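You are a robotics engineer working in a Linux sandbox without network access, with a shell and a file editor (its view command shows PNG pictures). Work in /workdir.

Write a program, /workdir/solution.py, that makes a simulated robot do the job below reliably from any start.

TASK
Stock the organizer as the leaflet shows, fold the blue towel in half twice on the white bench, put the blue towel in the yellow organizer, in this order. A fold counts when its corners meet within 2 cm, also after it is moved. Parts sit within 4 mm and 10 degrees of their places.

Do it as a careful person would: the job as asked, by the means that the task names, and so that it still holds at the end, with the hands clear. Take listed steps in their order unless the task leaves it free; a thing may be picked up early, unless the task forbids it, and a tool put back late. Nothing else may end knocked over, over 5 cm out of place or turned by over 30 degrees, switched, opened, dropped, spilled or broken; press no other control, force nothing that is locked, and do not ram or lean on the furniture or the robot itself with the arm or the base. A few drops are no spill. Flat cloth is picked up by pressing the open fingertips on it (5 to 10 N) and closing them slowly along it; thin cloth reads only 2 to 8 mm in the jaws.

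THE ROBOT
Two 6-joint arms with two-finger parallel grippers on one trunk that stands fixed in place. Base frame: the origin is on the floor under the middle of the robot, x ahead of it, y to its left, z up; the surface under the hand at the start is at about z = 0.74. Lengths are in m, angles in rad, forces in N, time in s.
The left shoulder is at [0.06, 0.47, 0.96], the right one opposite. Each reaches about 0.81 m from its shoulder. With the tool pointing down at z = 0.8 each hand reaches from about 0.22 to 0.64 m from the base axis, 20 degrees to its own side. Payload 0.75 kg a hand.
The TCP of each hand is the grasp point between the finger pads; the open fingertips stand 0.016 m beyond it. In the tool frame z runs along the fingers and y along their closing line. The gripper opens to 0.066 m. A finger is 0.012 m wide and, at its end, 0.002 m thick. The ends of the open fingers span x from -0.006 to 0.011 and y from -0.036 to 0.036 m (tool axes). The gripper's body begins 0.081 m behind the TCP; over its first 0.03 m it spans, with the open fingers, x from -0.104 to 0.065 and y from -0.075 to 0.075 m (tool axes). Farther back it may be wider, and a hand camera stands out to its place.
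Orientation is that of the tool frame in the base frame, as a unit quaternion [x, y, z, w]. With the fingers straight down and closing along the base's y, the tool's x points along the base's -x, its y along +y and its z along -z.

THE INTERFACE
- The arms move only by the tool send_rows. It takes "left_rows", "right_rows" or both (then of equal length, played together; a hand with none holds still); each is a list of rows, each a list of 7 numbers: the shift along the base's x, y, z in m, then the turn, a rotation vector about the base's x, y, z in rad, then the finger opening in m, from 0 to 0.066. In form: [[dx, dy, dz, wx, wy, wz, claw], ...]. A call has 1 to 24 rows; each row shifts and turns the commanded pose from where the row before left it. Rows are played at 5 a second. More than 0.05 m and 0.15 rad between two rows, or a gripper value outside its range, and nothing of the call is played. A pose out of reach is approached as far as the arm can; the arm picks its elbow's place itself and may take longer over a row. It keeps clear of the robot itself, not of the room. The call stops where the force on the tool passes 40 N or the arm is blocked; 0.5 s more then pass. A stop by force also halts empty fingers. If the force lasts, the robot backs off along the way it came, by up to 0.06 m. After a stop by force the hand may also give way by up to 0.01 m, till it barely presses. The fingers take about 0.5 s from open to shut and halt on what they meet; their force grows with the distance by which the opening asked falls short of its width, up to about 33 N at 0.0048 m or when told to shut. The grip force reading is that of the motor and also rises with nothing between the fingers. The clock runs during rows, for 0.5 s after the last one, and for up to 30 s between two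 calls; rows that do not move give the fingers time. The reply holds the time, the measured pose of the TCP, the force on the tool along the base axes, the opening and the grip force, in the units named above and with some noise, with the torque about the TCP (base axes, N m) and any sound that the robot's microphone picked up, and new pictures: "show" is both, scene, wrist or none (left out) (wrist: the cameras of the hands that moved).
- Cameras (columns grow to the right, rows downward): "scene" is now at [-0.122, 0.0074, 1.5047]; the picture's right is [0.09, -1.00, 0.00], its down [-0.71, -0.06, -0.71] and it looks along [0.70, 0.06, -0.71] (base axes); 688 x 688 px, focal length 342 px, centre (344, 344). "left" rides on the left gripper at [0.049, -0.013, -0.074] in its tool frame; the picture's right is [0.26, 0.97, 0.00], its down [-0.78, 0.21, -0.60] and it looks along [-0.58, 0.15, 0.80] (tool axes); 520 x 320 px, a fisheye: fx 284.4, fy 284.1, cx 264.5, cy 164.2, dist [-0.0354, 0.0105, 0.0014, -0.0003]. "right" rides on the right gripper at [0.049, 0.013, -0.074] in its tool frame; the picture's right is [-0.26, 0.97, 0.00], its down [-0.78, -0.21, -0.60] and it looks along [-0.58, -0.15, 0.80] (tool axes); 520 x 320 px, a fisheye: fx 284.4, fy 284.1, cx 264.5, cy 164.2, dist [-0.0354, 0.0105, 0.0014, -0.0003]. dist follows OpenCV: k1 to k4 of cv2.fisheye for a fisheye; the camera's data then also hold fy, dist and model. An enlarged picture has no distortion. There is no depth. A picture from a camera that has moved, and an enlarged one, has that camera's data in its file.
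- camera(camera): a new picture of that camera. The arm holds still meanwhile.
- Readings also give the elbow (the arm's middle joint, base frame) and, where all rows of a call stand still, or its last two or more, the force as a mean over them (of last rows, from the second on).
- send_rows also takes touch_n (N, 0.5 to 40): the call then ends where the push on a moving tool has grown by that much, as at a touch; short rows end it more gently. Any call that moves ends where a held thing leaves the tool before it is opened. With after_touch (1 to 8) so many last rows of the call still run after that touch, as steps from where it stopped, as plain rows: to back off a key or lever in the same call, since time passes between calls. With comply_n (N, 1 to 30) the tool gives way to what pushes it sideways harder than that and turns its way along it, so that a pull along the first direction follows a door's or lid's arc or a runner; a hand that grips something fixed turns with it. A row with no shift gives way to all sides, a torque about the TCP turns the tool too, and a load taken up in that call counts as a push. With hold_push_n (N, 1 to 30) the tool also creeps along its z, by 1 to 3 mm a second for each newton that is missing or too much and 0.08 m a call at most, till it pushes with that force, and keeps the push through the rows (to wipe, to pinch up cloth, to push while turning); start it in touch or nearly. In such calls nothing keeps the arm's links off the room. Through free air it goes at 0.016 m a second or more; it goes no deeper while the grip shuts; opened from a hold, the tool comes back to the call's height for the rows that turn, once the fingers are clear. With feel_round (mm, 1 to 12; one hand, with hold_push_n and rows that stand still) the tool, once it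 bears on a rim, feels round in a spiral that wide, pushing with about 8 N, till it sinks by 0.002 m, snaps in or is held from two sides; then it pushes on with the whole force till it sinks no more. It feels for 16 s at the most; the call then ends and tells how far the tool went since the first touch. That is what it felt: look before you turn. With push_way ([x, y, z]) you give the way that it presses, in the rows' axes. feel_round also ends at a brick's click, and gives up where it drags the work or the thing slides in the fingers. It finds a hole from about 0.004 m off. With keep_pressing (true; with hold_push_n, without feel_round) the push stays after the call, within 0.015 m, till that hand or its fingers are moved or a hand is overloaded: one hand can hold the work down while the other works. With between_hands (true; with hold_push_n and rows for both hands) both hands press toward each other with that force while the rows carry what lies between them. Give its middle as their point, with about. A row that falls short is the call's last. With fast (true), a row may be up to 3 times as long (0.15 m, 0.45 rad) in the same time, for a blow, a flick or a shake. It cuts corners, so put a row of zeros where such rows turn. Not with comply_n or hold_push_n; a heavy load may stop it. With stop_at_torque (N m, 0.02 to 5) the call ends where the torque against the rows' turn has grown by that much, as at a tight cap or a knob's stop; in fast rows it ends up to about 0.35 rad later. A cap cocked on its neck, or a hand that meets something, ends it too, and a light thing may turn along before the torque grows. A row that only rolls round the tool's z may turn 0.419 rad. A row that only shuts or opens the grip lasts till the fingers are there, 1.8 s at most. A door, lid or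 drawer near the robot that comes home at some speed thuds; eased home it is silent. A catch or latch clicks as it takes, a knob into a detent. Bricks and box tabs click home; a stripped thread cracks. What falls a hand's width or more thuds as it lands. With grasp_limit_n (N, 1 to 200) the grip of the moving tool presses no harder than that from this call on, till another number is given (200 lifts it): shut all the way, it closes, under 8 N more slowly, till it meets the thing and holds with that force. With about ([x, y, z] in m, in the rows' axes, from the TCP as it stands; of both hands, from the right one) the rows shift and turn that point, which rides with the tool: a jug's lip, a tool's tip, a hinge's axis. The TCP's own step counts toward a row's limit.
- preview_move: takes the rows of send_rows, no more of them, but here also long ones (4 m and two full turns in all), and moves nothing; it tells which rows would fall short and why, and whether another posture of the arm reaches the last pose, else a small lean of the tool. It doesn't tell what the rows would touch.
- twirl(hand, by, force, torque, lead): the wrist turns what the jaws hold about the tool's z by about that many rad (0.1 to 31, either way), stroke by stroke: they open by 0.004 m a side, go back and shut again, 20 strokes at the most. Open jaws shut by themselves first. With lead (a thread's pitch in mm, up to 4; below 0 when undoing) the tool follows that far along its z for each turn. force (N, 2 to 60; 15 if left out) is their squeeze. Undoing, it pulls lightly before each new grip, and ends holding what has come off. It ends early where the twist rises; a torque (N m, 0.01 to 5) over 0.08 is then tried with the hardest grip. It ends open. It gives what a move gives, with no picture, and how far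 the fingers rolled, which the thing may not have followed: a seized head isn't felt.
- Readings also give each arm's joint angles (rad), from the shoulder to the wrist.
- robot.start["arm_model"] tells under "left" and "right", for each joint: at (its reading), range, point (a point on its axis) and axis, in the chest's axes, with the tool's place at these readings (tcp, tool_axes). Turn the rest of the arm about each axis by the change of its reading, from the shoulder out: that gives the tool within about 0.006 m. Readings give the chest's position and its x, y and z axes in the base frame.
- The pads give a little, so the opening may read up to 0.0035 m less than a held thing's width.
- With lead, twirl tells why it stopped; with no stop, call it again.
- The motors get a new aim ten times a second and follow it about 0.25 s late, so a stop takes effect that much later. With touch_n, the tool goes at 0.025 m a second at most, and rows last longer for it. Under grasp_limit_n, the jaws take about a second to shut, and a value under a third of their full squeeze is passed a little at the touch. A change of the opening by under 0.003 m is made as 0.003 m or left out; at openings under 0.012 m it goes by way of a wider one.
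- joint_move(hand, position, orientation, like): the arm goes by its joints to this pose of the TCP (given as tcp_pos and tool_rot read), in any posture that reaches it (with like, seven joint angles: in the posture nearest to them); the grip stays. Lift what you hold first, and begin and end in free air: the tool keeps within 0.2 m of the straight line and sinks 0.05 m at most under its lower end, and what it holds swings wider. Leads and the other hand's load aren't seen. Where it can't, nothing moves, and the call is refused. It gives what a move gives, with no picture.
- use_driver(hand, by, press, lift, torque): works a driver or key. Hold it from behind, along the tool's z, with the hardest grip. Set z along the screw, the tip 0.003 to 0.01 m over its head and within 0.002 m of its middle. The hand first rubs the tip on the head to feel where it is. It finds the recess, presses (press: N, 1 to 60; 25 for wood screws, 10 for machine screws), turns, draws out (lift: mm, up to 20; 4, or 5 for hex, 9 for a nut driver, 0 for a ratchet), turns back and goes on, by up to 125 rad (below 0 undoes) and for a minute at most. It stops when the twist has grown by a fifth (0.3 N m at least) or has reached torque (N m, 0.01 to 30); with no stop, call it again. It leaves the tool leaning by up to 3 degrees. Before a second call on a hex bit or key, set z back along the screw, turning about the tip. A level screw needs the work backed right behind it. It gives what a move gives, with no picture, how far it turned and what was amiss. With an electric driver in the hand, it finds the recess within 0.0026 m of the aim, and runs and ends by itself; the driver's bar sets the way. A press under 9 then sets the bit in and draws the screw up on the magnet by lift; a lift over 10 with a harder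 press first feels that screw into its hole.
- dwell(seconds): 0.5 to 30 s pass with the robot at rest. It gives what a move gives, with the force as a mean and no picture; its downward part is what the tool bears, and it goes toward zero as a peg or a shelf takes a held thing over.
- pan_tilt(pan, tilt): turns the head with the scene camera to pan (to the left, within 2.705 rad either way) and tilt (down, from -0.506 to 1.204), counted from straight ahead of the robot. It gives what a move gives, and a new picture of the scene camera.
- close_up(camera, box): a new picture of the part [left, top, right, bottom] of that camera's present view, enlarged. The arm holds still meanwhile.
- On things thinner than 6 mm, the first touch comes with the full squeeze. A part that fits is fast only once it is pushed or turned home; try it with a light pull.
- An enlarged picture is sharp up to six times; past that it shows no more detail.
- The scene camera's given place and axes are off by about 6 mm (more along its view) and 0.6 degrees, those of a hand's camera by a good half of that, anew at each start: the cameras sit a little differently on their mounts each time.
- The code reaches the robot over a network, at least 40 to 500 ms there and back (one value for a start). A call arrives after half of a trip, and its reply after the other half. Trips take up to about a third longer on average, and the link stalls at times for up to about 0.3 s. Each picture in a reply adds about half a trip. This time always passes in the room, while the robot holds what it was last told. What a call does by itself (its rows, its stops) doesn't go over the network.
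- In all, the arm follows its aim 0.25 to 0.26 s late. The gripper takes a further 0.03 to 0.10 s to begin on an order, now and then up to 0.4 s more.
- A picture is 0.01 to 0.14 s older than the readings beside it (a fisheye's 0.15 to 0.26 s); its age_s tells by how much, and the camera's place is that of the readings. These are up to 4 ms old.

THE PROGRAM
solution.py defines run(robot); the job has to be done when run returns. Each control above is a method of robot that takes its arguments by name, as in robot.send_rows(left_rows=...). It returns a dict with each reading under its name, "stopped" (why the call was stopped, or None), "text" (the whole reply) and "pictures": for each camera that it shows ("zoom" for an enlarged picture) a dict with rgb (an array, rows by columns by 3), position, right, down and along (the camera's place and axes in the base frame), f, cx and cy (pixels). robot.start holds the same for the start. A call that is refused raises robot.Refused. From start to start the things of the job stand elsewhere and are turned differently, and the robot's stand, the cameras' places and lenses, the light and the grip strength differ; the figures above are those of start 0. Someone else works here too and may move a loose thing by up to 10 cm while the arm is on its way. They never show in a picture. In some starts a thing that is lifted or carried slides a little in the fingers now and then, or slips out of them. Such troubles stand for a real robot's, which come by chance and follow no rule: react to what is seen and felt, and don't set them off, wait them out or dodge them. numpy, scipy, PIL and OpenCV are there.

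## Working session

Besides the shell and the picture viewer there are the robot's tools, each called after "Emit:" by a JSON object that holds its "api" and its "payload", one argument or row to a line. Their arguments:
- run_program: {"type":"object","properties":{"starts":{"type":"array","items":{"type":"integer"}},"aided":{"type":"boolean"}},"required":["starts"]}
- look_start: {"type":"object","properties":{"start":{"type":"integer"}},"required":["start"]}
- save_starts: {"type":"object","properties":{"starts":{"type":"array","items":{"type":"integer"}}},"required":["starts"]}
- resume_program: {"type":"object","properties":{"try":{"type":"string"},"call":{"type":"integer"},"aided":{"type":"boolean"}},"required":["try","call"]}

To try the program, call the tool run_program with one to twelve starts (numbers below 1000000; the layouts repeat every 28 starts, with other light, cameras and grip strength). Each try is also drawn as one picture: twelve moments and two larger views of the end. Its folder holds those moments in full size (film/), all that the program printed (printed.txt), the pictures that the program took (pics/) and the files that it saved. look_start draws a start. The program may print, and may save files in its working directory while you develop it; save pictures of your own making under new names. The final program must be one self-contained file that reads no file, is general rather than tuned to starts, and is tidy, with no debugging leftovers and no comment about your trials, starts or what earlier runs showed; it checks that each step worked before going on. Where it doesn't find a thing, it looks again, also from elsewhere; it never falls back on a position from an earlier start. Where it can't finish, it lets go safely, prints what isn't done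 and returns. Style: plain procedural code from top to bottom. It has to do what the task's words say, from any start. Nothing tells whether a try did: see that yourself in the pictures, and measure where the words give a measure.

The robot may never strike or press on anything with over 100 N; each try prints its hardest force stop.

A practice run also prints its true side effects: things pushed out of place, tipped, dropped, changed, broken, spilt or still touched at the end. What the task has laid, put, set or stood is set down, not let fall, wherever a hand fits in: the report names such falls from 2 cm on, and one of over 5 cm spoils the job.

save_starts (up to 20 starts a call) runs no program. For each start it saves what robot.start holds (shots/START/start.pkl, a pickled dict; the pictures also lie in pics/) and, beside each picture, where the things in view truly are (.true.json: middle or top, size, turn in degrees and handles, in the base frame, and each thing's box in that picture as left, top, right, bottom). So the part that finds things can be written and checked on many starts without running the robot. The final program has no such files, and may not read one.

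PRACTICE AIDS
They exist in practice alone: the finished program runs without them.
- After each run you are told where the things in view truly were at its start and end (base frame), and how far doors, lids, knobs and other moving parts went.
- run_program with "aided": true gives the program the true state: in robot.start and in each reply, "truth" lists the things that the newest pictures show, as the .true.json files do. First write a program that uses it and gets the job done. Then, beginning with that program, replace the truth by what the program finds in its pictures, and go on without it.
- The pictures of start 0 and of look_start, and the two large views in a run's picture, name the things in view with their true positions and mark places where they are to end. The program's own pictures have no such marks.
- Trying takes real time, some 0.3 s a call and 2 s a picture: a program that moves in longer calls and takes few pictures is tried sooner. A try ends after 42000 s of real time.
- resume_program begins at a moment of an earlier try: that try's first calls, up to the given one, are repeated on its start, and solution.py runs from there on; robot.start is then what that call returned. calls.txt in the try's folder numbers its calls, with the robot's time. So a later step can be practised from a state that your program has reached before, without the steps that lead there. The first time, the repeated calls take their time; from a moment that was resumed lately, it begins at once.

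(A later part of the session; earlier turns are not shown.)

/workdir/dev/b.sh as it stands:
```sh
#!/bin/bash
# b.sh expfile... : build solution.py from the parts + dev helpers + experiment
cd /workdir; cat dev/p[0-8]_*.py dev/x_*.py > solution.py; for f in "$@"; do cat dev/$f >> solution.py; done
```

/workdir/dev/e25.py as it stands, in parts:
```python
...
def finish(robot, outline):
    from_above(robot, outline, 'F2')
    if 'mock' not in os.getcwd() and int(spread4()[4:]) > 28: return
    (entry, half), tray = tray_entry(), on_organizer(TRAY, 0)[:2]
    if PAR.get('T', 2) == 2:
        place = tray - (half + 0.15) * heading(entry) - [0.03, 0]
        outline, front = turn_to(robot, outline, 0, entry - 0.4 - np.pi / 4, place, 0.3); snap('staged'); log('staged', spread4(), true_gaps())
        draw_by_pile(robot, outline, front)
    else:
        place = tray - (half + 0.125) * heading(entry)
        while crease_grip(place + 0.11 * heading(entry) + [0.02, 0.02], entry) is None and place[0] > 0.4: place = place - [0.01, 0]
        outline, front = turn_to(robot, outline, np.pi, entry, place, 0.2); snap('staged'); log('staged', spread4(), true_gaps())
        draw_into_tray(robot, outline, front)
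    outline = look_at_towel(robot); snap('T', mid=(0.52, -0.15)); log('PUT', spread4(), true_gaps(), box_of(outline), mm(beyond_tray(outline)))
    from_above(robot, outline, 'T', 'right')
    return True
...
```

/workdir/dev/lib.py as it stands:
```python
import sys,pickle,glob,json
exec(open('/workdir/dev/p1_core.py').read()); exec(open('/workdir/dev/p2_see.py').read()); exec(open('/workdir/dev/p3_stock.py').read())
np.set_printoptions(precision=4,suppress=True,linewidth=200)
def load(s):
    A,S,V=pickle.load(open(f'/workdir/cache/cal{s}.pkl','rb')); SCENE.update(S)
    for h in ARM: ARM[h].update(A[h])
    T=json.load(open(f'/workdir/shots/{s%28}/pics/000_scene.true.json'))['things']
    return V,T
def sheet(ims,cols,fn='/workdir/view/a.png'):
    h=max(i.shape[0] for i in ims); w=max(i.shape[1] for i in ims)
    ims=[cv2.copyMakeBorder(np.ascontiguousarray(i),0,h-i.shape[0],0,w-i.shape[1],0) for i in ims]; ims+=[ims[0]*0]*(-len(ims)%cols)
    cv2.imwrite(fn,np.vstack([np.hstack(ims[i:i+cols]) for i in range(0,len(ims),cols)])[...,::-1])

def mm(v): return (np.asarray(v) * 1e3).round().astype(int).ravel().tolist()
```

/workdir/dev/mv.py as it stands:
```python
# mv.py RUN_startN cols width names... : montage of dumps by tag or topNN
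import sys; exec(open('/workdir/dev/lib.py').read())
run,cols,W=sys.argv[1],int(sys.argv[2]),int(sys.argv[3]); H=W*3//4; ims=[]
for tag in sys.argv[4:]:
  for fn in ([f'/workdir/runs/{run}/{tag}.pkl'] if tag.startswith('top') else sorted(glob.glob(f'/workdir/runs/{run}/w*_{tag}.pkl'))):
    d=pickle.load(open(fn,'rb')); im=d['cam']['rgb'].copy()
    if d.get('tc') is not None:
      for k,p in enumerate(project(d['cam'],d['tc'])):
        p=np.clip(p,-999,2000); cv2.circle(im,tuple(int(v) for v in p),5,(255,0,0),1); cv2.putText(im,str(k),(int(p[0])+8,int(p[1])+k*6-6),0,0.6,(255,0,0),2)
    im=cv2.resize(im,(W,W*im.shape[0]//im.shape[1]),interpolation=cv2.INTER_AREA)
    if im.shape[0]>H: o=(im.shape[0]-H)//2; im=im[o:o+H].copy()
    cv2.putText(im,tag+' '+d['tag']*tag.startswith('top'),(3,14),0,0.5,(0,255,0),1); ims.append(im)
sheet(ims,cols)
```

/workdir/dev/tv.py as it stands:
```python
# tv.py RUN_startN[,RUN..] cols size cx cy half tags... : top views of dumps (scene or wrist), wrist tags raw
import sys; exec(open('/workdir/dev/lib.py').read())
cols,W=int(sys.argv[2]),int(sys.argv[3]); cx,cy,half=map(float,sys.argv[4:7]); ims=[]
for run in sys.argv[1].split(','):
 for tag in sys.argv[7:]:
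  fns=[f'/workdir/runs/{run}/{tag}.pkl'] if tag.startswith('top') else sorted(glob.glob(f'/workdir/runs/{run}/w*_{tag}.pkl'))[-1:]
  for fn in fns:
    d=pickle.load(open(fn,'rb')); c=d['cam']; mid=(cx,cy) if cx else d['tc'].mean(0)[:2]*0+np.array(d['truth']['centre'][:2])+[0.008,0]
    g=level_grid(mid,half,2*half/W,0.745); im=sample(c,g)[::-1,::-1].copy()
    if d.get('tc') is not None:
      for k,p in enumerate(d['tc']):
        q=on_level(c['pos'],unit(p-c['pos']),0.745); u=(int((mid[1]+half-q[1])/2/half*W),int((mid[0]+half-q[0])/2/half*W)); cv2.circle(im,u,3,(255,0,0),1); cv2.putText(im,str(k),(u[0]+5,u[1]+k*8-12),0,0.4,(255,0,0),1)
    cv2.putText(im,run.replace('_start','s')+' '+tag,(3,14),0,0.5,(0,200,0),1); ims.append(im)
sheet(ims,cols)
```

```bash
cd /workdir; R=$(ls runs|tail -1); tail -n +7 runs/$R/log.txt|cut -c1-220; python3 dev/tv.py $R 4 380 0 0 0.16 held_s over_s low_s open_s swept_s F2_above T1_s T_above
```

```text
218    over right ([-2, 11], 'c2[-15,147,-1]')
222   STOP stopped in row 3 (left hand): the force on the tool passed its limit at 43 N (the readings
222     down ([1, -1, -1], [-5, -9, -8]) ([1, 2, 0], [5, 10, -11])
223   STOP stopped in row 4 (left hand): the force on the tool passed its limit at 60 N (the readings
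225   STOP stopped in row 5 (left hand): the force on the tool passed its limit at 65 N (the readings
226     closed ('left', 0.0015, 'c1[-4,19,15]') ('right', 0.003, 'c2[-39,104,-14]')
228    far end [506, 197, -3] 17.7 c3[-4,-5,0]
228       held [-232,-17,85] [-234,-109,86] | [-7,0,7] [-232,4,99] [-280,-10,70] [-4,-5,2]
232       over [-90,-21,58] [-91,-113,58] | [-9,1,6] [-87,2,69] [-155,-28,54] [-6,-5,2]
236       low [-34,-21,17] [-33,-111,18] | [-9,2,7] [-26,4,23] [-44,-3,43] [-6,-3,2]
239       open [-25,-20,17] [-24,-114,18] | [-9,2,4] [-15,9,3] [-51,-23,52] [-6,-3,1]
243       swept [30,-22,15] [22,-117,17] | [-9,1,4] [-15,9,3] [-25,2,15] [-6,-4,1]
250 TOP 1 F2 0.27 [497, 198, 744, 491, 205, 743, 481, 198, 756, 500, 193, 741]
250 F2 MAX 24 2-0[-16,0,12] 0-1[6,-7,1] 2-1[-10,-7,13] 0-3[-3,5,3] 1-3[-9,12,2] 2-3[-19,5,15] (array([0.4331, 0.1169]), 0.17726604640483856, 0.15593330562114716, np.float64(1.6165567288871312))
262     down ([2, 0, -2], [-10, -9, 7])
270    shoved left [10, -8, 0] [-23, -17, 8] [-10.2  11.4  21.6]
275   TURNED 1-0[7,-6,0] 2-0[10,3,4] 2-1[3,9,4] 0-3[1,-4,2] 1-3[8,-10,2] 2-3[11,-1,6] (array([0.5045, 0.0324]), 0.17627432942390442, 0.15746328234672546, np.float64(1.9110563018913609))
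275 TOP 2 staged 0.28 [462, -63, 743, 469, -69, 743, 472, -60, 747, 461, -59, 741]
275 staged MAX 12 1-0[7,-6,0] 2-0[10,3,4] 2-1[3,9,4] 0-3[1,-4,2] 1-3[8,-10,2] 2-3[11,-1,6]
280    over right ([-2, -3], 'c1[1,3,1]')
282     down ([2, 2, 1], [14, -10, -2])
292     closed ('right', 0.008, 'c0[-15,-2,10]')
292    T1 [467, -49, 754, 466, -71, 757, 472, -69, 767, 468, -65, 741] [0.008] 1-0[-1,-22,3] 2-0[5,-20,13] 2-1[6,2,10] 0-3[-1,16,13] 1-3[-2,-6,16] 2-3[4,-4,26]
298    T3 [568, -326, 764, 589, -337, 772, 588, -329, 787, 546, -87, 754] [0.0055] 1-0[21,-11,8] 2-0[20,-3,23] 2-1[-1,8,15]
306 TOP 3 T 0.24 [585, -337, 755, 594, -340, 756, 603, -334, 774, 546, -87, 755]
306 PUT MAX 257 1-0[9,-3,1] 2-0[18,3,19] 2-1[9,6,18] (array([ 0.5612, -0.2177]), 0.24732248485088348, 0.1562623232603073, np.float64(1.4891745672836576)) [17]
```

View /workdir/view/a.png

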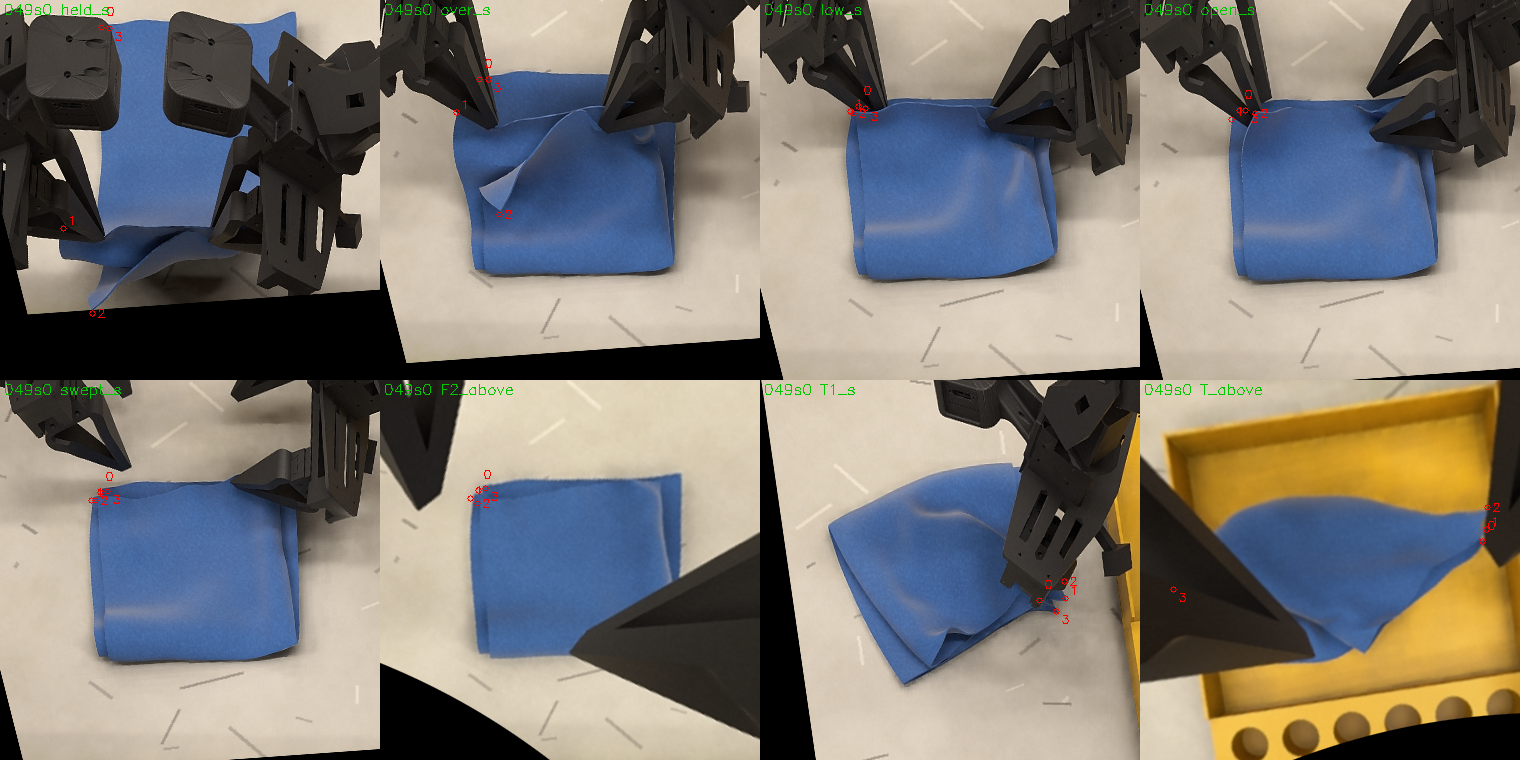

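```bash
cd /workdir; echo '["n2:T=1,leans=(0.15,0.72),a=0.028","n3:T=1","n3:T=2"]' > dev/queue.json; dev/b.sh y_nip2.py e25.py t25.py; V=0 python3 dev/mock.py 0 >/dev/null 2>&1; grep -E "PATHGAP|REACH|STOP|POSE|Error|closed" /tmp/mock/999_start0/log.txt | cut -c1-230 | head -12; dev/b.sh y_nip2.py e25.py; python3 dev/mv.py 049_start0 4 380 held_l held_r low_l low_r open_l open_r swept_l swept_r
```

```text
23       PATHGAP [861, 804, 744, 673, 604, 537, 472, 399, 328, 261, 198, 134, 96, 70, 65, 30, 32] [315, 178, 795] [315, 52, 795]
27       PATHGAP [30, 32] [317, 180, 770] [317, 54, 770]
29       PATHGAP [29, 30, 31] [314, 181, 753] [317, 55, 753]
33       PATHGAP [32, 33] [335, 186, 771] [342, 56, 771]
34     closed ('left', 0.002, 'c1[70,98,-2]') ('right', 0.002, 'c1[67,222,-9]')
34       PATHGAP [27, 28, 28, 28, 28, 28] [274, 187, 842] [268, 66, 842]
36   POSE held (array([-0.01, -0.15, -0.99]), np.float64(0.0), array([-0.16,  0.7 ,  0.87])) (array([ 0.03,  0.66, -0.75]), np.float64(0.0), array([ 0.9 ,  0.35, -1.19]))
36       PATHGAP [30, 30, 30, 30, 30, 30] [369, 179, 817] [366, 55, 817]
38   POSE over (array([-0.25, -0.15, -0.96]), np.float64(-0.25), array([-0.31,  1.05,  1.12])) (array([-0.18,  0.64, -0.75]), np.float64(0.26), array([ 0.9 ,  0.8 , -1.18]))
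38       PATHGAP [30, 32, 31, 31] [409, 179, 788] [407, 53, 789]
40       PATHGAP [32, 35, 38] [431, 178, 772] [428, 51, 772]
41   POSE low (array([-0.29, -0.15, -0.95]), np.float64(-0.29), array([-0.31,  1.16,  1.18])) (array([-0.19,  0.69, -0.7 ]), np.float64(0.27), array([ 0.95,  0.89, -1.25]))
```

View /workdir/view/a.png

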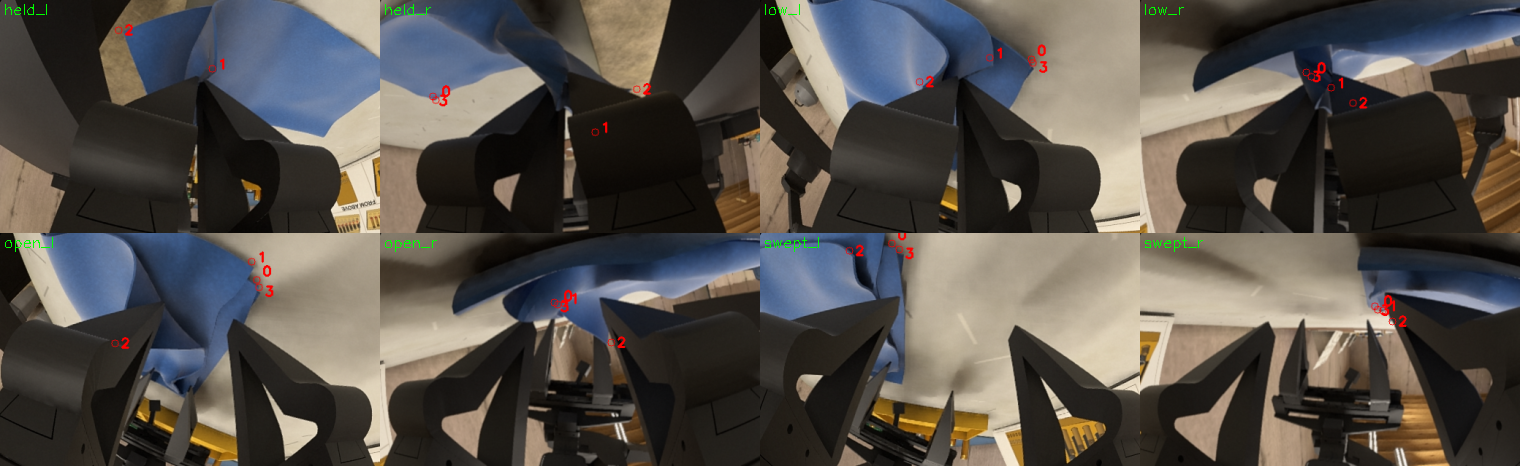

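Emit:
{"api": "resume_program", "payload": {
  "try": "026_start0",
  "call": 90,
  "aided": true
}}

```text
start 0: the program ran to its end; ended at 253 s after 42 calls; force stops 0; side effects: none; picture: runs/050_start0/film.png
truly, at the start (base frame, m): yellow organizer middle [0.462, 0.026, 0.755], turned -81.0 degrees; brass pipe nipple middle [0.318, -0.196, 0.759], turned -177.0 degrees; brass pipe nipple middle [0.632, -0.241, 0.765], turned 127.0 degrees; brass pipe nipple middle [0.553, -0.187, 0.772], turned 106.0 degrees; brass pipe nipple middle [0.576, -0.286, 0.778], turned -31.0 degrees; brass pipe nipple middle [0.661, -0.173, 0.784], turned -54.0 degrees; brass pipe nipple middle [0.438, -0.279, 0.791], turned -87.0 degrees; black pipe nipple middle [0.552, -0.35, 0.759], turned -84.0 degrees; black pipe nipple middle [0.343, -0.355, 0.765], turned -179.0 degrees; black pipe nipple middle [0.451, -0.177, 0.772], turned -65.0 degrees; black pipe nipple middle [0.296, -0.277, 0.778], turned 66.0 degrees; black pipe nipple middle [0.35, -0.257, 0.784], turned 119.0 degrees; black pipe nipple middle [0.504, -0.215, 0.791], turned 176.0 degrees; blue towel middle [0.475, 0.37, 0.755], its own corners [[0.439, 0.372, 0.741], [0.402, 0.289, 0.764], [0.508, 0.244, 0.741], [0.585, 0.468, 0.741]], 36% lying open; white bench top [0.595, 0.215, 0.74], turned -90.0 degrees; yellow organizer top [0.516, 0.034, 0.744], turned -81.0 degrees
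truly, at the end (base frame, m): yellow organizer middle [0.509, -0.238, 0.755], turned -81.0 degrees; brass pipe nipple middle [0.318, -0.196, 0.759], turned -177.0 degrees; brass pipe nipple middle [0.654, -0.355, 0.765], turned 128.0 degrees; brass pipe nipple middle [0.58, -0.367, 0.772], turned 111.0 degrees; brass pipe nipple middle [0.601, -0.364, 0.778], turned -8.0 degrees; brass pipe nipple middle [0.694, -0.348, 0.784], turned -63.0 degrees; brass pipe nipple middle [0.456, -0.387, 0.791], turned -92.0 degrees; black pipe nipple middle [0.557, -0.373, 0.759], turned -83.0 degrees; black pipe nipple middle [0.341, -0.359, 0.765], turned 176.0 degrees; black pipe nipple middle [0.485, -0.386, 0.772], turned -69.0 degrees; black pipe nipple middle [0.296, -0.277, 0.778], turned 66.0 degrees; black pipe nipple middle [0.374, -0.403, 0.784], turned 113.0 degrees; black pipe nipple middle [0.532, -0.378, 0.791], turned 171.0 degrees; blue towel middle [0.443, 0.123, 0.747], its own corners [[0.512, 0.199, 0.743], [0.535, 0.191, 0.741], [0.504, 0.189, 0.748], [0.511, 0.199, 0.741]], 27% lying open; white bench top [0.595, 0.215, 0.74], turned -90.0 degrees; yellow organizer top [0.564, -0.229, 0.744], turned -81.0 degrees
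```

```bash
cd /workdir; R=$(ls runs|tail -1); tail -n +6 runs/$R/log.txt|cut -c1-220; python3 dev/tv.py $R 4 380 0 0 0.16 held_s over_s low_s open_s swept_s F2_above T1_s T_above
```

```text
218    over left ([-3, 8], 'c2[1,-6,-1]')
218    over right ([-6, 9], 'c2[-14,148,-1]')
221     down ([0, 0, -1], [-2, -6, -11]) ([2, 2, 0], [9, 0, -5])
225     closed ('left', 0.003, 'c2[-15,15,5]') ('right', 0.002, 'c2[-22,112,6]')
228    far end [525, 194, -31] 46.5 c0[-6,2,2]
228       held [-251,-25,82] [-251,-124,80] | [-6,2,4] [-253,-6,103] [-255,-7,88] [-8,3,1]
232       over [-93,-22,59] [-92,-120,56] | [-7,2,4] [-88,-1,78] [-94,-1,64] [-9,3,1]
235       low [-31,-22,19] [-31,-118,19] | [-4,2,4] [-28,0,37] [-32,-1,26] [-5,2,1]
238       open [-18,-16,17] [-24,-122,19] | [-4,2,4] [4,-3,40] [-14,-6,19] [-5,2,1]
242       swept [30,-21,15] [23,-131,16] | [-4,2,3] [19,-5,1] [-12,-8,8] [-5,2,1]
249 TOP 1 F2 0.27 [520, 195, 743, 543, 187, 741, 512, 185, 748, 519, 195, 741]
249 F2 MAX 31 2-0[-8,-10,5] 0-1[-23,8,2] 2-1[-31,-2,7] 3-1[-24,8,0] 0-3[1,0,2] 2-3[-7,-10,7] (array([0.4588, 0.1181]), 0.17254023253917694, 0.16341806948184967, np.float64(1.5335525515823565))
```

View /workdir/view/a.png

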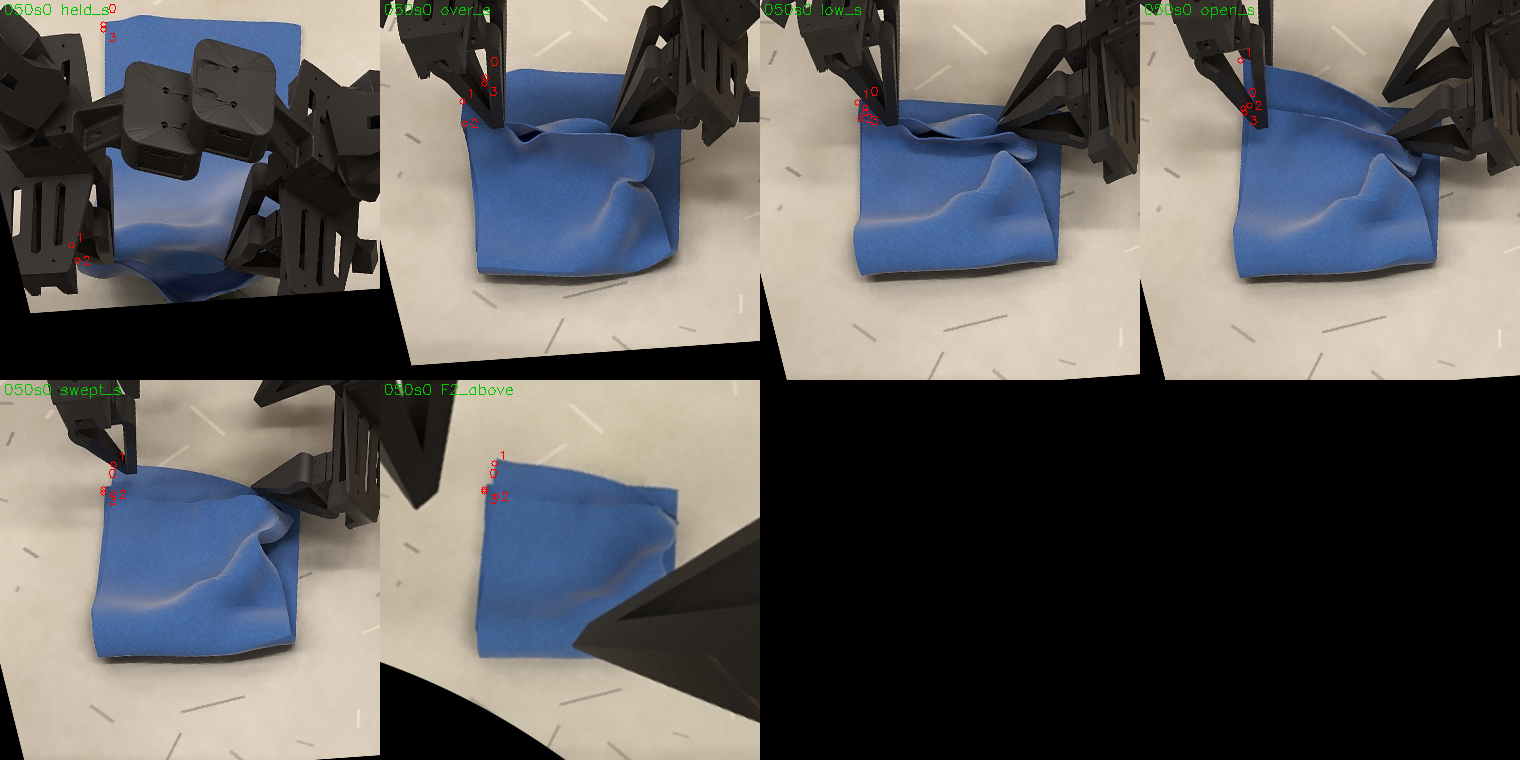

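```bash
cd /workdir; head -n 6 runs/050_start0/log.txt | cut -c1-200; python3 dev/mv.py 050_start0 3 520 over_l held_l low_l over_r held_r low_r
```

```text
195 VARIANT n2:T=1,leans=(0.15,0.72),a=0.028
203     down ([0, -1, -3], [-6, -3, -1])
207    shoved left [2, -7, -1] [-19, -1, 9] [-13.9   9.3  15.6]
213   TURNED 1-2[13,7,9] 0-3[6,-2,7] (array([0.4581, 0.1112]), 0.30623236298561096, 0.16704773902893066, np.float64(3.099978098396215))
213 TOP 0 turned 0.51 [606, 188, 748, 319, 198, 750, 306, 191, 741, 600, 190, 741]
218    over left ([-3, 8], 'c2[1,-6,-1]')
```

View /workdir/view/a.png

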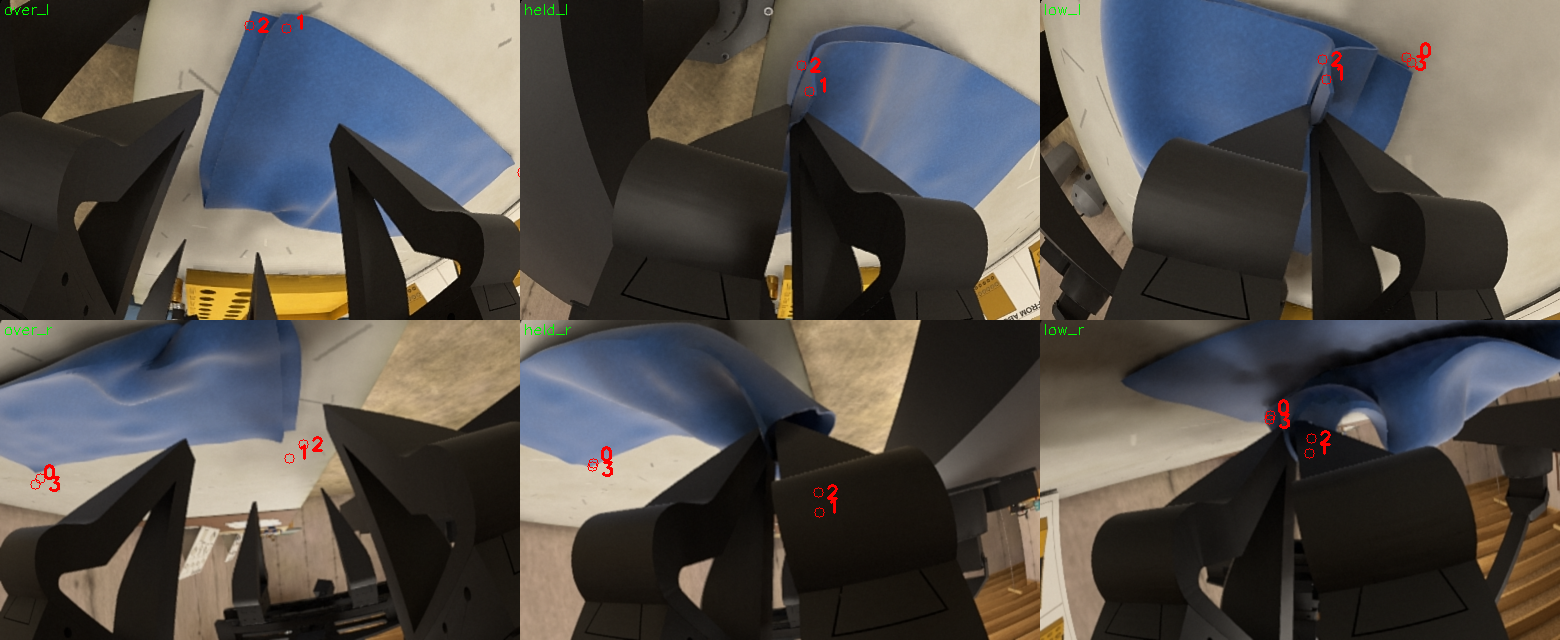

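```bash
cd /workdir; echo '["n3:T=1,leans=(0.15,0.72),a=0.04,roll=0.055,push=16,bite=0.036","n3:T=1","n3:T=2"]' > dev/queue.json; sed -i 's/> 28: return/> 40: return/' dev/e25.py; dev/b.sh y_nip2.py e25.py
```

```text
(no output)
```

Emit:
{"api": "resume_program", "payload": {
  "try": "026_start0",
  "call": 90,
  "aided": true
}}

```text
start 0: the program ran to its end; ended at 303 s after 67 calls; force stops 2, the hardest at 69 N; side effects: none; picture: runs/051_start0/film.png
truly, at the start (base frame, m): yellow organizer middle [0.462, 0.026, 0.755], turned -81.0 degrees; brass pipe nipple middle [0.318, -0.196, 0.759], turned -177.0 degrees; brass pipe nipple middle [0.632, -0.241, 0.765], turned 127.0 degrees; brass pipe nipple middle [0.553, -0.187, 0.772], turned 106.0 degrees; brass pipe nipple middle [0.576, -0.286, 0.778], turned -31.0 degrees; brass pipe nipple middle [0.661, -0.173, 0.784], turned -54.0 degrees; brass pipe nipple middle [0.438, -0.279, 0.791], turned -87.0 degrees; black pipe nipple middle [0.552, -0.35, 0.759], turned -84.0 degrees; black pipe nipple middle [0.343, -0.355, 0.765], turned -179.0 degrees; black pipe nipple middle [0.451, -0.177, 0.772], turned -65.0 degrees; black pipe nipple middle [0.296, -0.277, 0.778], turned 66.0 degrees; black pipe nipple middle [0.35, -0.257, 0.784], turned 119.0 degrees; black pipe nipple middle [0.504, -0.215, 0.791], turned 176.0 degrees; blue towel middle [0.475, 0.37, 0.755], its own corners [[0.439, 0.372, 0.741], [0.402, 0.289, 0.764], [0.508, 0.244, 0.741], [0.585, 0.468, 0.741]], 36% lying open; white bench top [0.595, 0.215, 0.74], turned -90.0 degrees; yellow organizer top [0.516, 0.034, 0.744], turned -81.0 degrees
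truly, at the end (base frame, m): yellow organizer middle [0.509, -0.238, 0.755], turned -81.0 degrees; brass pipe nipple middle [0.318, -0.196, 0.759], turned -177.0 degrees; brass pipe nipple middle [0.654, -0.355, 0.765], turned 128.0 degrees; brass pipe nipple middle [0.58, -0.367, 0.772], turned 111.0 degrees; brass pipe nipple middle [0.601, -0.364, 0.778], turned -8.0 degrees; brass pipe nipple middle [0.694, -0.348, 0.784], turned -63.0 degrees; brass pipe nipple middle [0.456, -0.387, 0.791], turned -92.0 degrees; black pipe nipple middle [0.557, -0.373, 0.759], turned -83.0 degrees; black pipe nipple middle [0.341, -0.359, 0.765], turned 176.0 degrees; black pipe nipple middle [0.485, -0.386, 0.772], turned -69.0 degrees; black pipe nipple middle [0.296, -0.277, 0.778], turned 66.0 degrees; black pipe nipple middle [0.374, -0.403, 0.784], turned 113.0 degrees; black pipe nipple middle [0.532, -0.378, 0.791], turned 171.0 degrees; blue towel middle [0.525, -0.233, 0.753], its own corners [[0.44, -0.194, 0.781], [0.44, -0.217, 0.783], [0.448, -0.226, 0.781], [0.437, -0.192, 0.78]], 24% lying open; white bench top [0.595, 0.215, 0.74], turned -90.0 degrees; yellow organizer top [0.564, -0.229, 0.744], turned -81.0 degrees
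```

```bash
cd /workdir; R=$(ls runs|tail -1); tail -n +8 runs/$R/log.txt|cut -c1-220; python3 dev/mv.py $R 4 380 held_l low_l open_l held_r; cp view/a.png view/b.png; python3 dev/tv.py $R 4 380 0 0 0.16 held_s over_s low_s open_s swept_s F2_above T1_s T_above; python3 -c "
import cv2,numpy as np
a,b=cv2.imread('view/a.png'),cv2.imread('view/b.png'); cv2.imwrite('view/a.png',np.vstack([a,b[:,:a.shape[1]]]))"
```

```text
222     down ([0, 1, -3], [1, 0, -5]) ([1, 2, -2], [8, -1, 1])
223   STOP stopped in row 4 (right hand): the force on the tool passed its limit at 40 N (the reading
225   STOP stopped in row 4 (left hand): the force on the tool passed its limit at 69 N (the readings
226     closed ('left', 0.0027, 'c2[-4,5,17]') ('right', 0.0035, 'c2[-11,104,15]')
228    far end [515, 170, -163] 21.8 c0[-5,1,6]
228       held [-242,-20,84] [-228,-116,86] | [-5,0,8] [-243,-1,101] [-247,-15,101] [-11,2,1]
233       over [-91,-21,59] [-90,-118,61] | [-5,0,8] [-86,-1,74] [-91,-16,75] [-11,2,1]
236       low [-39,-22,20] [-40,-118,14] | [-8,3,12] [-35,-4,35] [-39,-18,33] [-11,6,1]
239       open [-27,-23,20] [-26,-117,18] | [-7,5,2] [-12,7,3] [-16,-7,8] [-12,6,1]
243       swept [27,-20,16] [26,-116,15] | [-7,5,2] [-12,7,3] [-17,-5,6] [-12,6,1]
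250 TOP 1 F2 0.27 [508, 176, 742, 503, 179, 743, 497, 168, 746, 503, 178, 741]
250 F2 MAX 14 1-0[-5,3,1] 2-0[-11,-8,4] 2-1[-6,-11,3] 0-3[5,-2,1] 1-3[0,1,2] 2-3[-6,-10,5] (array([0.4293, 0.1041]), 0.173701211810112, 0.15149430930614471, np.float64(1.4247369878642093))
262     down ([0, -1, -2], [-4, -5, -1])
268    shoved left [9, -11, 0] [-26, -28, 13] [-11.   11.4  20.8]
275   TURNED 1-0[-2,-6,1] 2-0[11,-7,4] 2-1[13,-1,3] 0-3[0,5,1] 1-3[-2,-1,2] 2-3[11,-2,5] (array([ 0.5346, -0.0038]), 0.16983099281787872, 0.15424582362174988, np.float64(0.23393904430566492))
275 TOP 2 staged 0.27 [441, 52, 742, 439, 46, 743, 452, 45, 746, 441, 47, 741]
275 staged MAX 13 1-0[-2,-6,1] 2-0[11,-7,4] 2-1[13,-1,3] 0-3[0,5,1] 1-3[-2,-1,2] 2-3[11,-2,5]
282     down ([1, 7, 4], [18, -20, 10])
286     closed ('right', 0.003, 'c2[-107,72,0]')
286    T1 [434, 48, 742, 431, 36, 743, 445, 31, 748, 434, 42, 741] [0.003] 1-0[-3,-12,1] 2-0[11,-17,6] 2-1[14,-5,5] 0-3[0,6,1] 1-3[-3,-6,2] 2-3[11,-11,7]
291    T3 [444, -192, 776, 443, -215, 777, 451, -226, 777, 442, -189, 775] [0.003] 1-0[-1,-23,1] 2-0[7,-34,1] 2-1[8,-11,0] 0-3[2,-3,1] 1-3[1,-26,2] 2-3[9,-37,2]
299 TOP 3 T 0.24 [448, -196, 781, 448, -219, 783, 456, -228, 781, 445, -194, 780]
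299 PUT MAX 35 1-0[0,-23,2] 2-0[8,-32,0] 1-2[-8,9,2] 0-3[3,-2,1] 1-3[3,-25,3] 2-3[11,-34,1] (array([ 0.5429, -0.2342]), 0.17504894733428955, 0.16299471259117126, np.float64(0.5120889595516263)) [-16]
```

View /workdir/view/a.png

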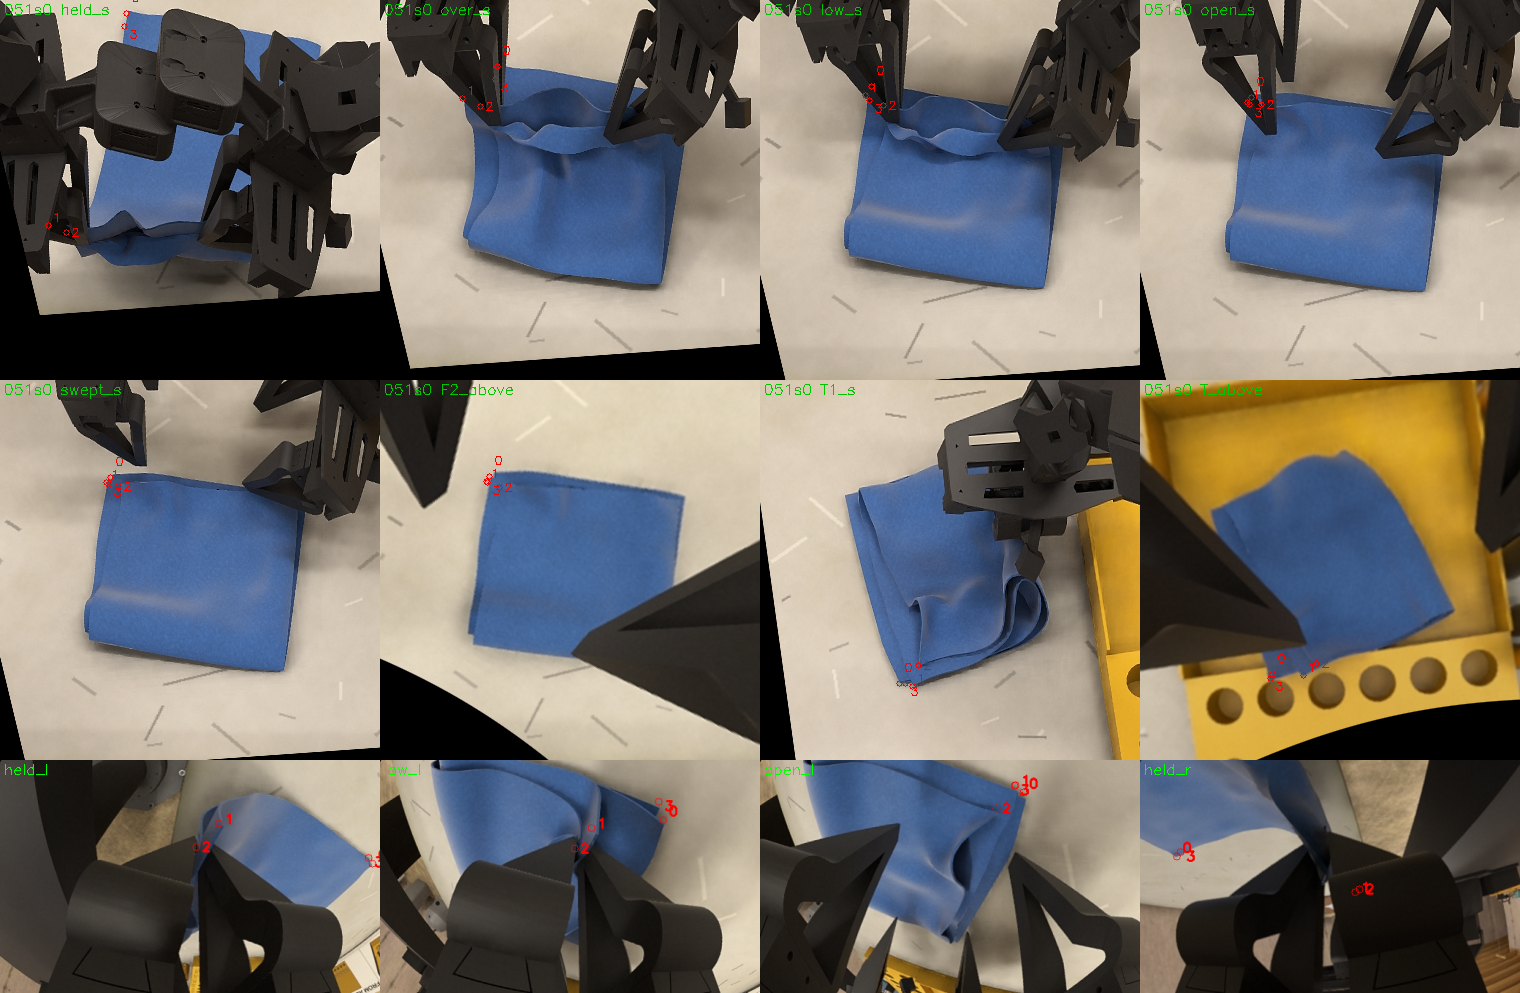

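```bash
cd /workdir; ls runs/051_start0 | head -30 | tr '\n' ' '; grep -n "STOP" runs/051_start0/log.txt | cut -c1-900; sed -n 1,40p dev/x_dev.py | cut -c1-200; grep -n "" runs/051_start0/calls.txt | sed -n 100,112p | cut -c1-250
```

```text
calls.txt film film.png log.txt pics printed.txt solution.py top00.pkl top00.png top01.pkl top01.png top02.pkl top02.png top03.pkl top03.png w000_over_l.pkl w001_over_r.pkl w002_up_s.pkl w003_held_s.pkl w004_held_l.pkl w005_held_r.pkl w006_over_s.pkl w007_low_s.pkl w008_low_l.pkl w009_low_r.pkl w010_open_s.pkl w011_open_l.pkl w012_open_r.pkl w013_swept_s.pkl w014_swept_l.pkl 9:223   STOP stopped in row 4 (right hand): the force on the tool passed its limit at 40 N (the reading
10:225   STOP stopped in row 4 (left hand): the force on the tool passed its limit at 69 N (the readings

import pickle, os, time, json
LOG=[]; TRUTH={}
_note=note
def note(reply):
    if reply.get('truth'):
        for t in reply['truth']:
            if 'nipple' not in t['name'] and 'centre' in t: TRUTH[t['name']]=t
        TRUTH['all']=reply['truth']
    if 'time' in reply: TRUTH['time']=reply['time']
    return _note(reply)
def log(*a):
    with open('log.txt','a') as f: print('%.0f'%TRUTH.get('time',0),*a,file=f)
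np.set_printoptions(precision=4,suppress=True,linewidth=200)
def start_no(): return int(os.getcwd().split('start')[-1].split('_')[0])
def cached_calibrate(robot):
    note(robot.start); fn='/workdir/cache/cal%d.pkl'%start_no()
    if os.path.exists(fn):
        follow(robot, {hand: line(hand, tcp(hand), parked(hand), 0.045) for hand in ARM})
        pic = note(robot.pan_tilt(pan=0.08, tilt=0.85))['pictures']['scene']
        A,S,V=pickle.load(open(fn,'rb')); SCENE.update(S); SCENE['picture']=pic
        for h in ARM: ARM[h]['error']=A[h]['error']; ARM[h]['fingers']=A[h]['fingers']
        return V
    t0=time.time(); V=calibrate(robot); log('cal',time.time()-t0,[len(V[h]) for h in V],SCENE['error'],[ARM[h]['error'] for h in ARM])
    pickle.dump((ARM,SCENE,V),open(fn,'wb')); pickle.dump(TRUTH,open(fn.replace('cal','truth'),'wb'))
    follow(robot, {hand: line(hand, tcp(hand), (tcp(hand)[0]+[0,0,0.1],tool(0)), 0.045) for hand in ARM})
    follow(robot, {hand: line(hand, tcp(hand), parked(hand), 0.045) for hand in ARM})
    return V
def corners(): return np.array(TRUTH['blue towel']['own_corners'])

_send=send
def send(robot,commands,grips,**o):
    t0=TRUTH.get('time',0); r=_send(robot,commands,grips,**o); n=len(next(iter(commands.values())))
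    if n<5 and r['time']-t0>5.5 and not o.get('hold_push_n') and not o.get('touch_n'): log('  SLOW %.1f'%(r['time']-t0),r['text'][:260].replace('\n',' | '))
    if r['stopped']: log('  STOP',r['stopped'][:90])
    return r
SHOT=[0]
def truth_box():
    o=TRUTH['yellow organizer']; a=np.radians(o['yaw']+90)
    return {'middle':np.array(o['centre'][:2]),'yaw':a}
100:100 209.1 s send_rows
101:101 213.7 s send_rows
102:102 214.0 s close_up
103:103 218.7 s send_rows
104:104 220.2 s send_rows
105:105 221.6 s send_rows
106:106 223.0 s send_rows
107:107 224.6 s send_rows
108:108 226.3 s send_rows
109:109 228.3 s send_rows
110:110 228.6 s close_up
111:111 229.2 s close_up
112:112 229.6 s camera
```

```bash
cd /workdir; grep -h "passed its limit" runs/*/log.txt runs/*/printed.txt 2>/dev/null | awk '{ if (length($0)>125) print }' | cut -c1-520 | head -5; for r in runs/0[2-5]*; do grep -H -B1 "passed its limit at [5-9][0-9]" $r/log.txt 2>/dev/null | cut -c1-150; done | tail -30
```

```text
53   STOP stopped in row 7 (left hand): the force on the tool passed its limit at 40 N (the readings are from after the stop); the commanded pose is now the measured one
75   STOP stopped in row 6 (left hand): the force on the tool passed its limit at 40 N (the readings are from after the stop); the commanded pose is now the measured one
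runs/029_start0/log.txt-191   STOP stopped in row 1 (right hand): the force on the tool passed its limit at 40 N (the reading
runs/029_start0/log.txt:193   STOP stopped in row 5 (right hand): the force on the tool passed its limit at 52 N (the reading
runs/034_start0/log.txt-218     Aa l 0.0297 c0[18,-16,8] c3[24,-18,1] tip[-13,1,0] | r 0.0295 c1[23,15,10] c2[10,9,1] tip[-11,-1,0] |
runs/034_start0/log.txt:220   STOP stopped in row 2 (left hand): the force on the tool passed its limit at 50 N (the readings
runs/049_start0/log.txt-222     down ([1, -1, -1], [-5, -9, -8]) ([1, 2, 0], [5, 10, -11])
runs/049_start0/log.txt:223   STOP stopped in row 4 (left hand): the force on the tool passed its limit at 60 N (the readings
runs/049_start0/log.txt:225   STOP stopped in row 5 (left hand): the force on the tool passed its limit at 65 N (the readings
runs/051_start0/log.txt-223   STOP stopped in row 4 (right hand): the force on the tool passed its limit at 40 N (the reading
runs/051_start0/log.txt:225   STOP stopped in row 4 (left hand): the force on the tool passed its limit at 69 N (the readings
```

```bash
cd /workdir; python3 dev/mv.py 051_start0 3 500 T1_s T1_r T3_s T3_r T_above; grep -nE "T1|T3|PUT|closed" runs/035_start0/log.txt | tail -5 | cut -c1-260
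```

```text
42:289    T1 [526, 130, 741, 500, 123, 745, 562, 134, 741, 547, 155, 744] [0.0037] 1-0[-26,-7,4] 2-0[36,4,0] 3-0[21,25,3] 1-2[-62,-11,4] 3-2[-15,21,3] 1-3[-47,-32,1]
44:296    T3 [603, -148, 745, 578, -162, 750, 643, -151, 745, 628, -134, 746] [0.0037] 1-0[-25,-14,5] 2-0[40,-3,0] 3-0[25,14,1] 1-2[-65,-11,5] 3-2[-15,17,1] 1-3[-50,-28,4]
47:305 PUT 1-0[-25,-14,4] 2-0[41,-4,0] 3-0[25,14,1] 1-2[-66,-10,4] 3-2[-16,18,1] 1-3[-50,-28,3] (array([ 0.5672, -0.2357]), 0.18589691817760468, 0.16498129069805145, np.float64(0.24740748217603628)) [54, 3]
```

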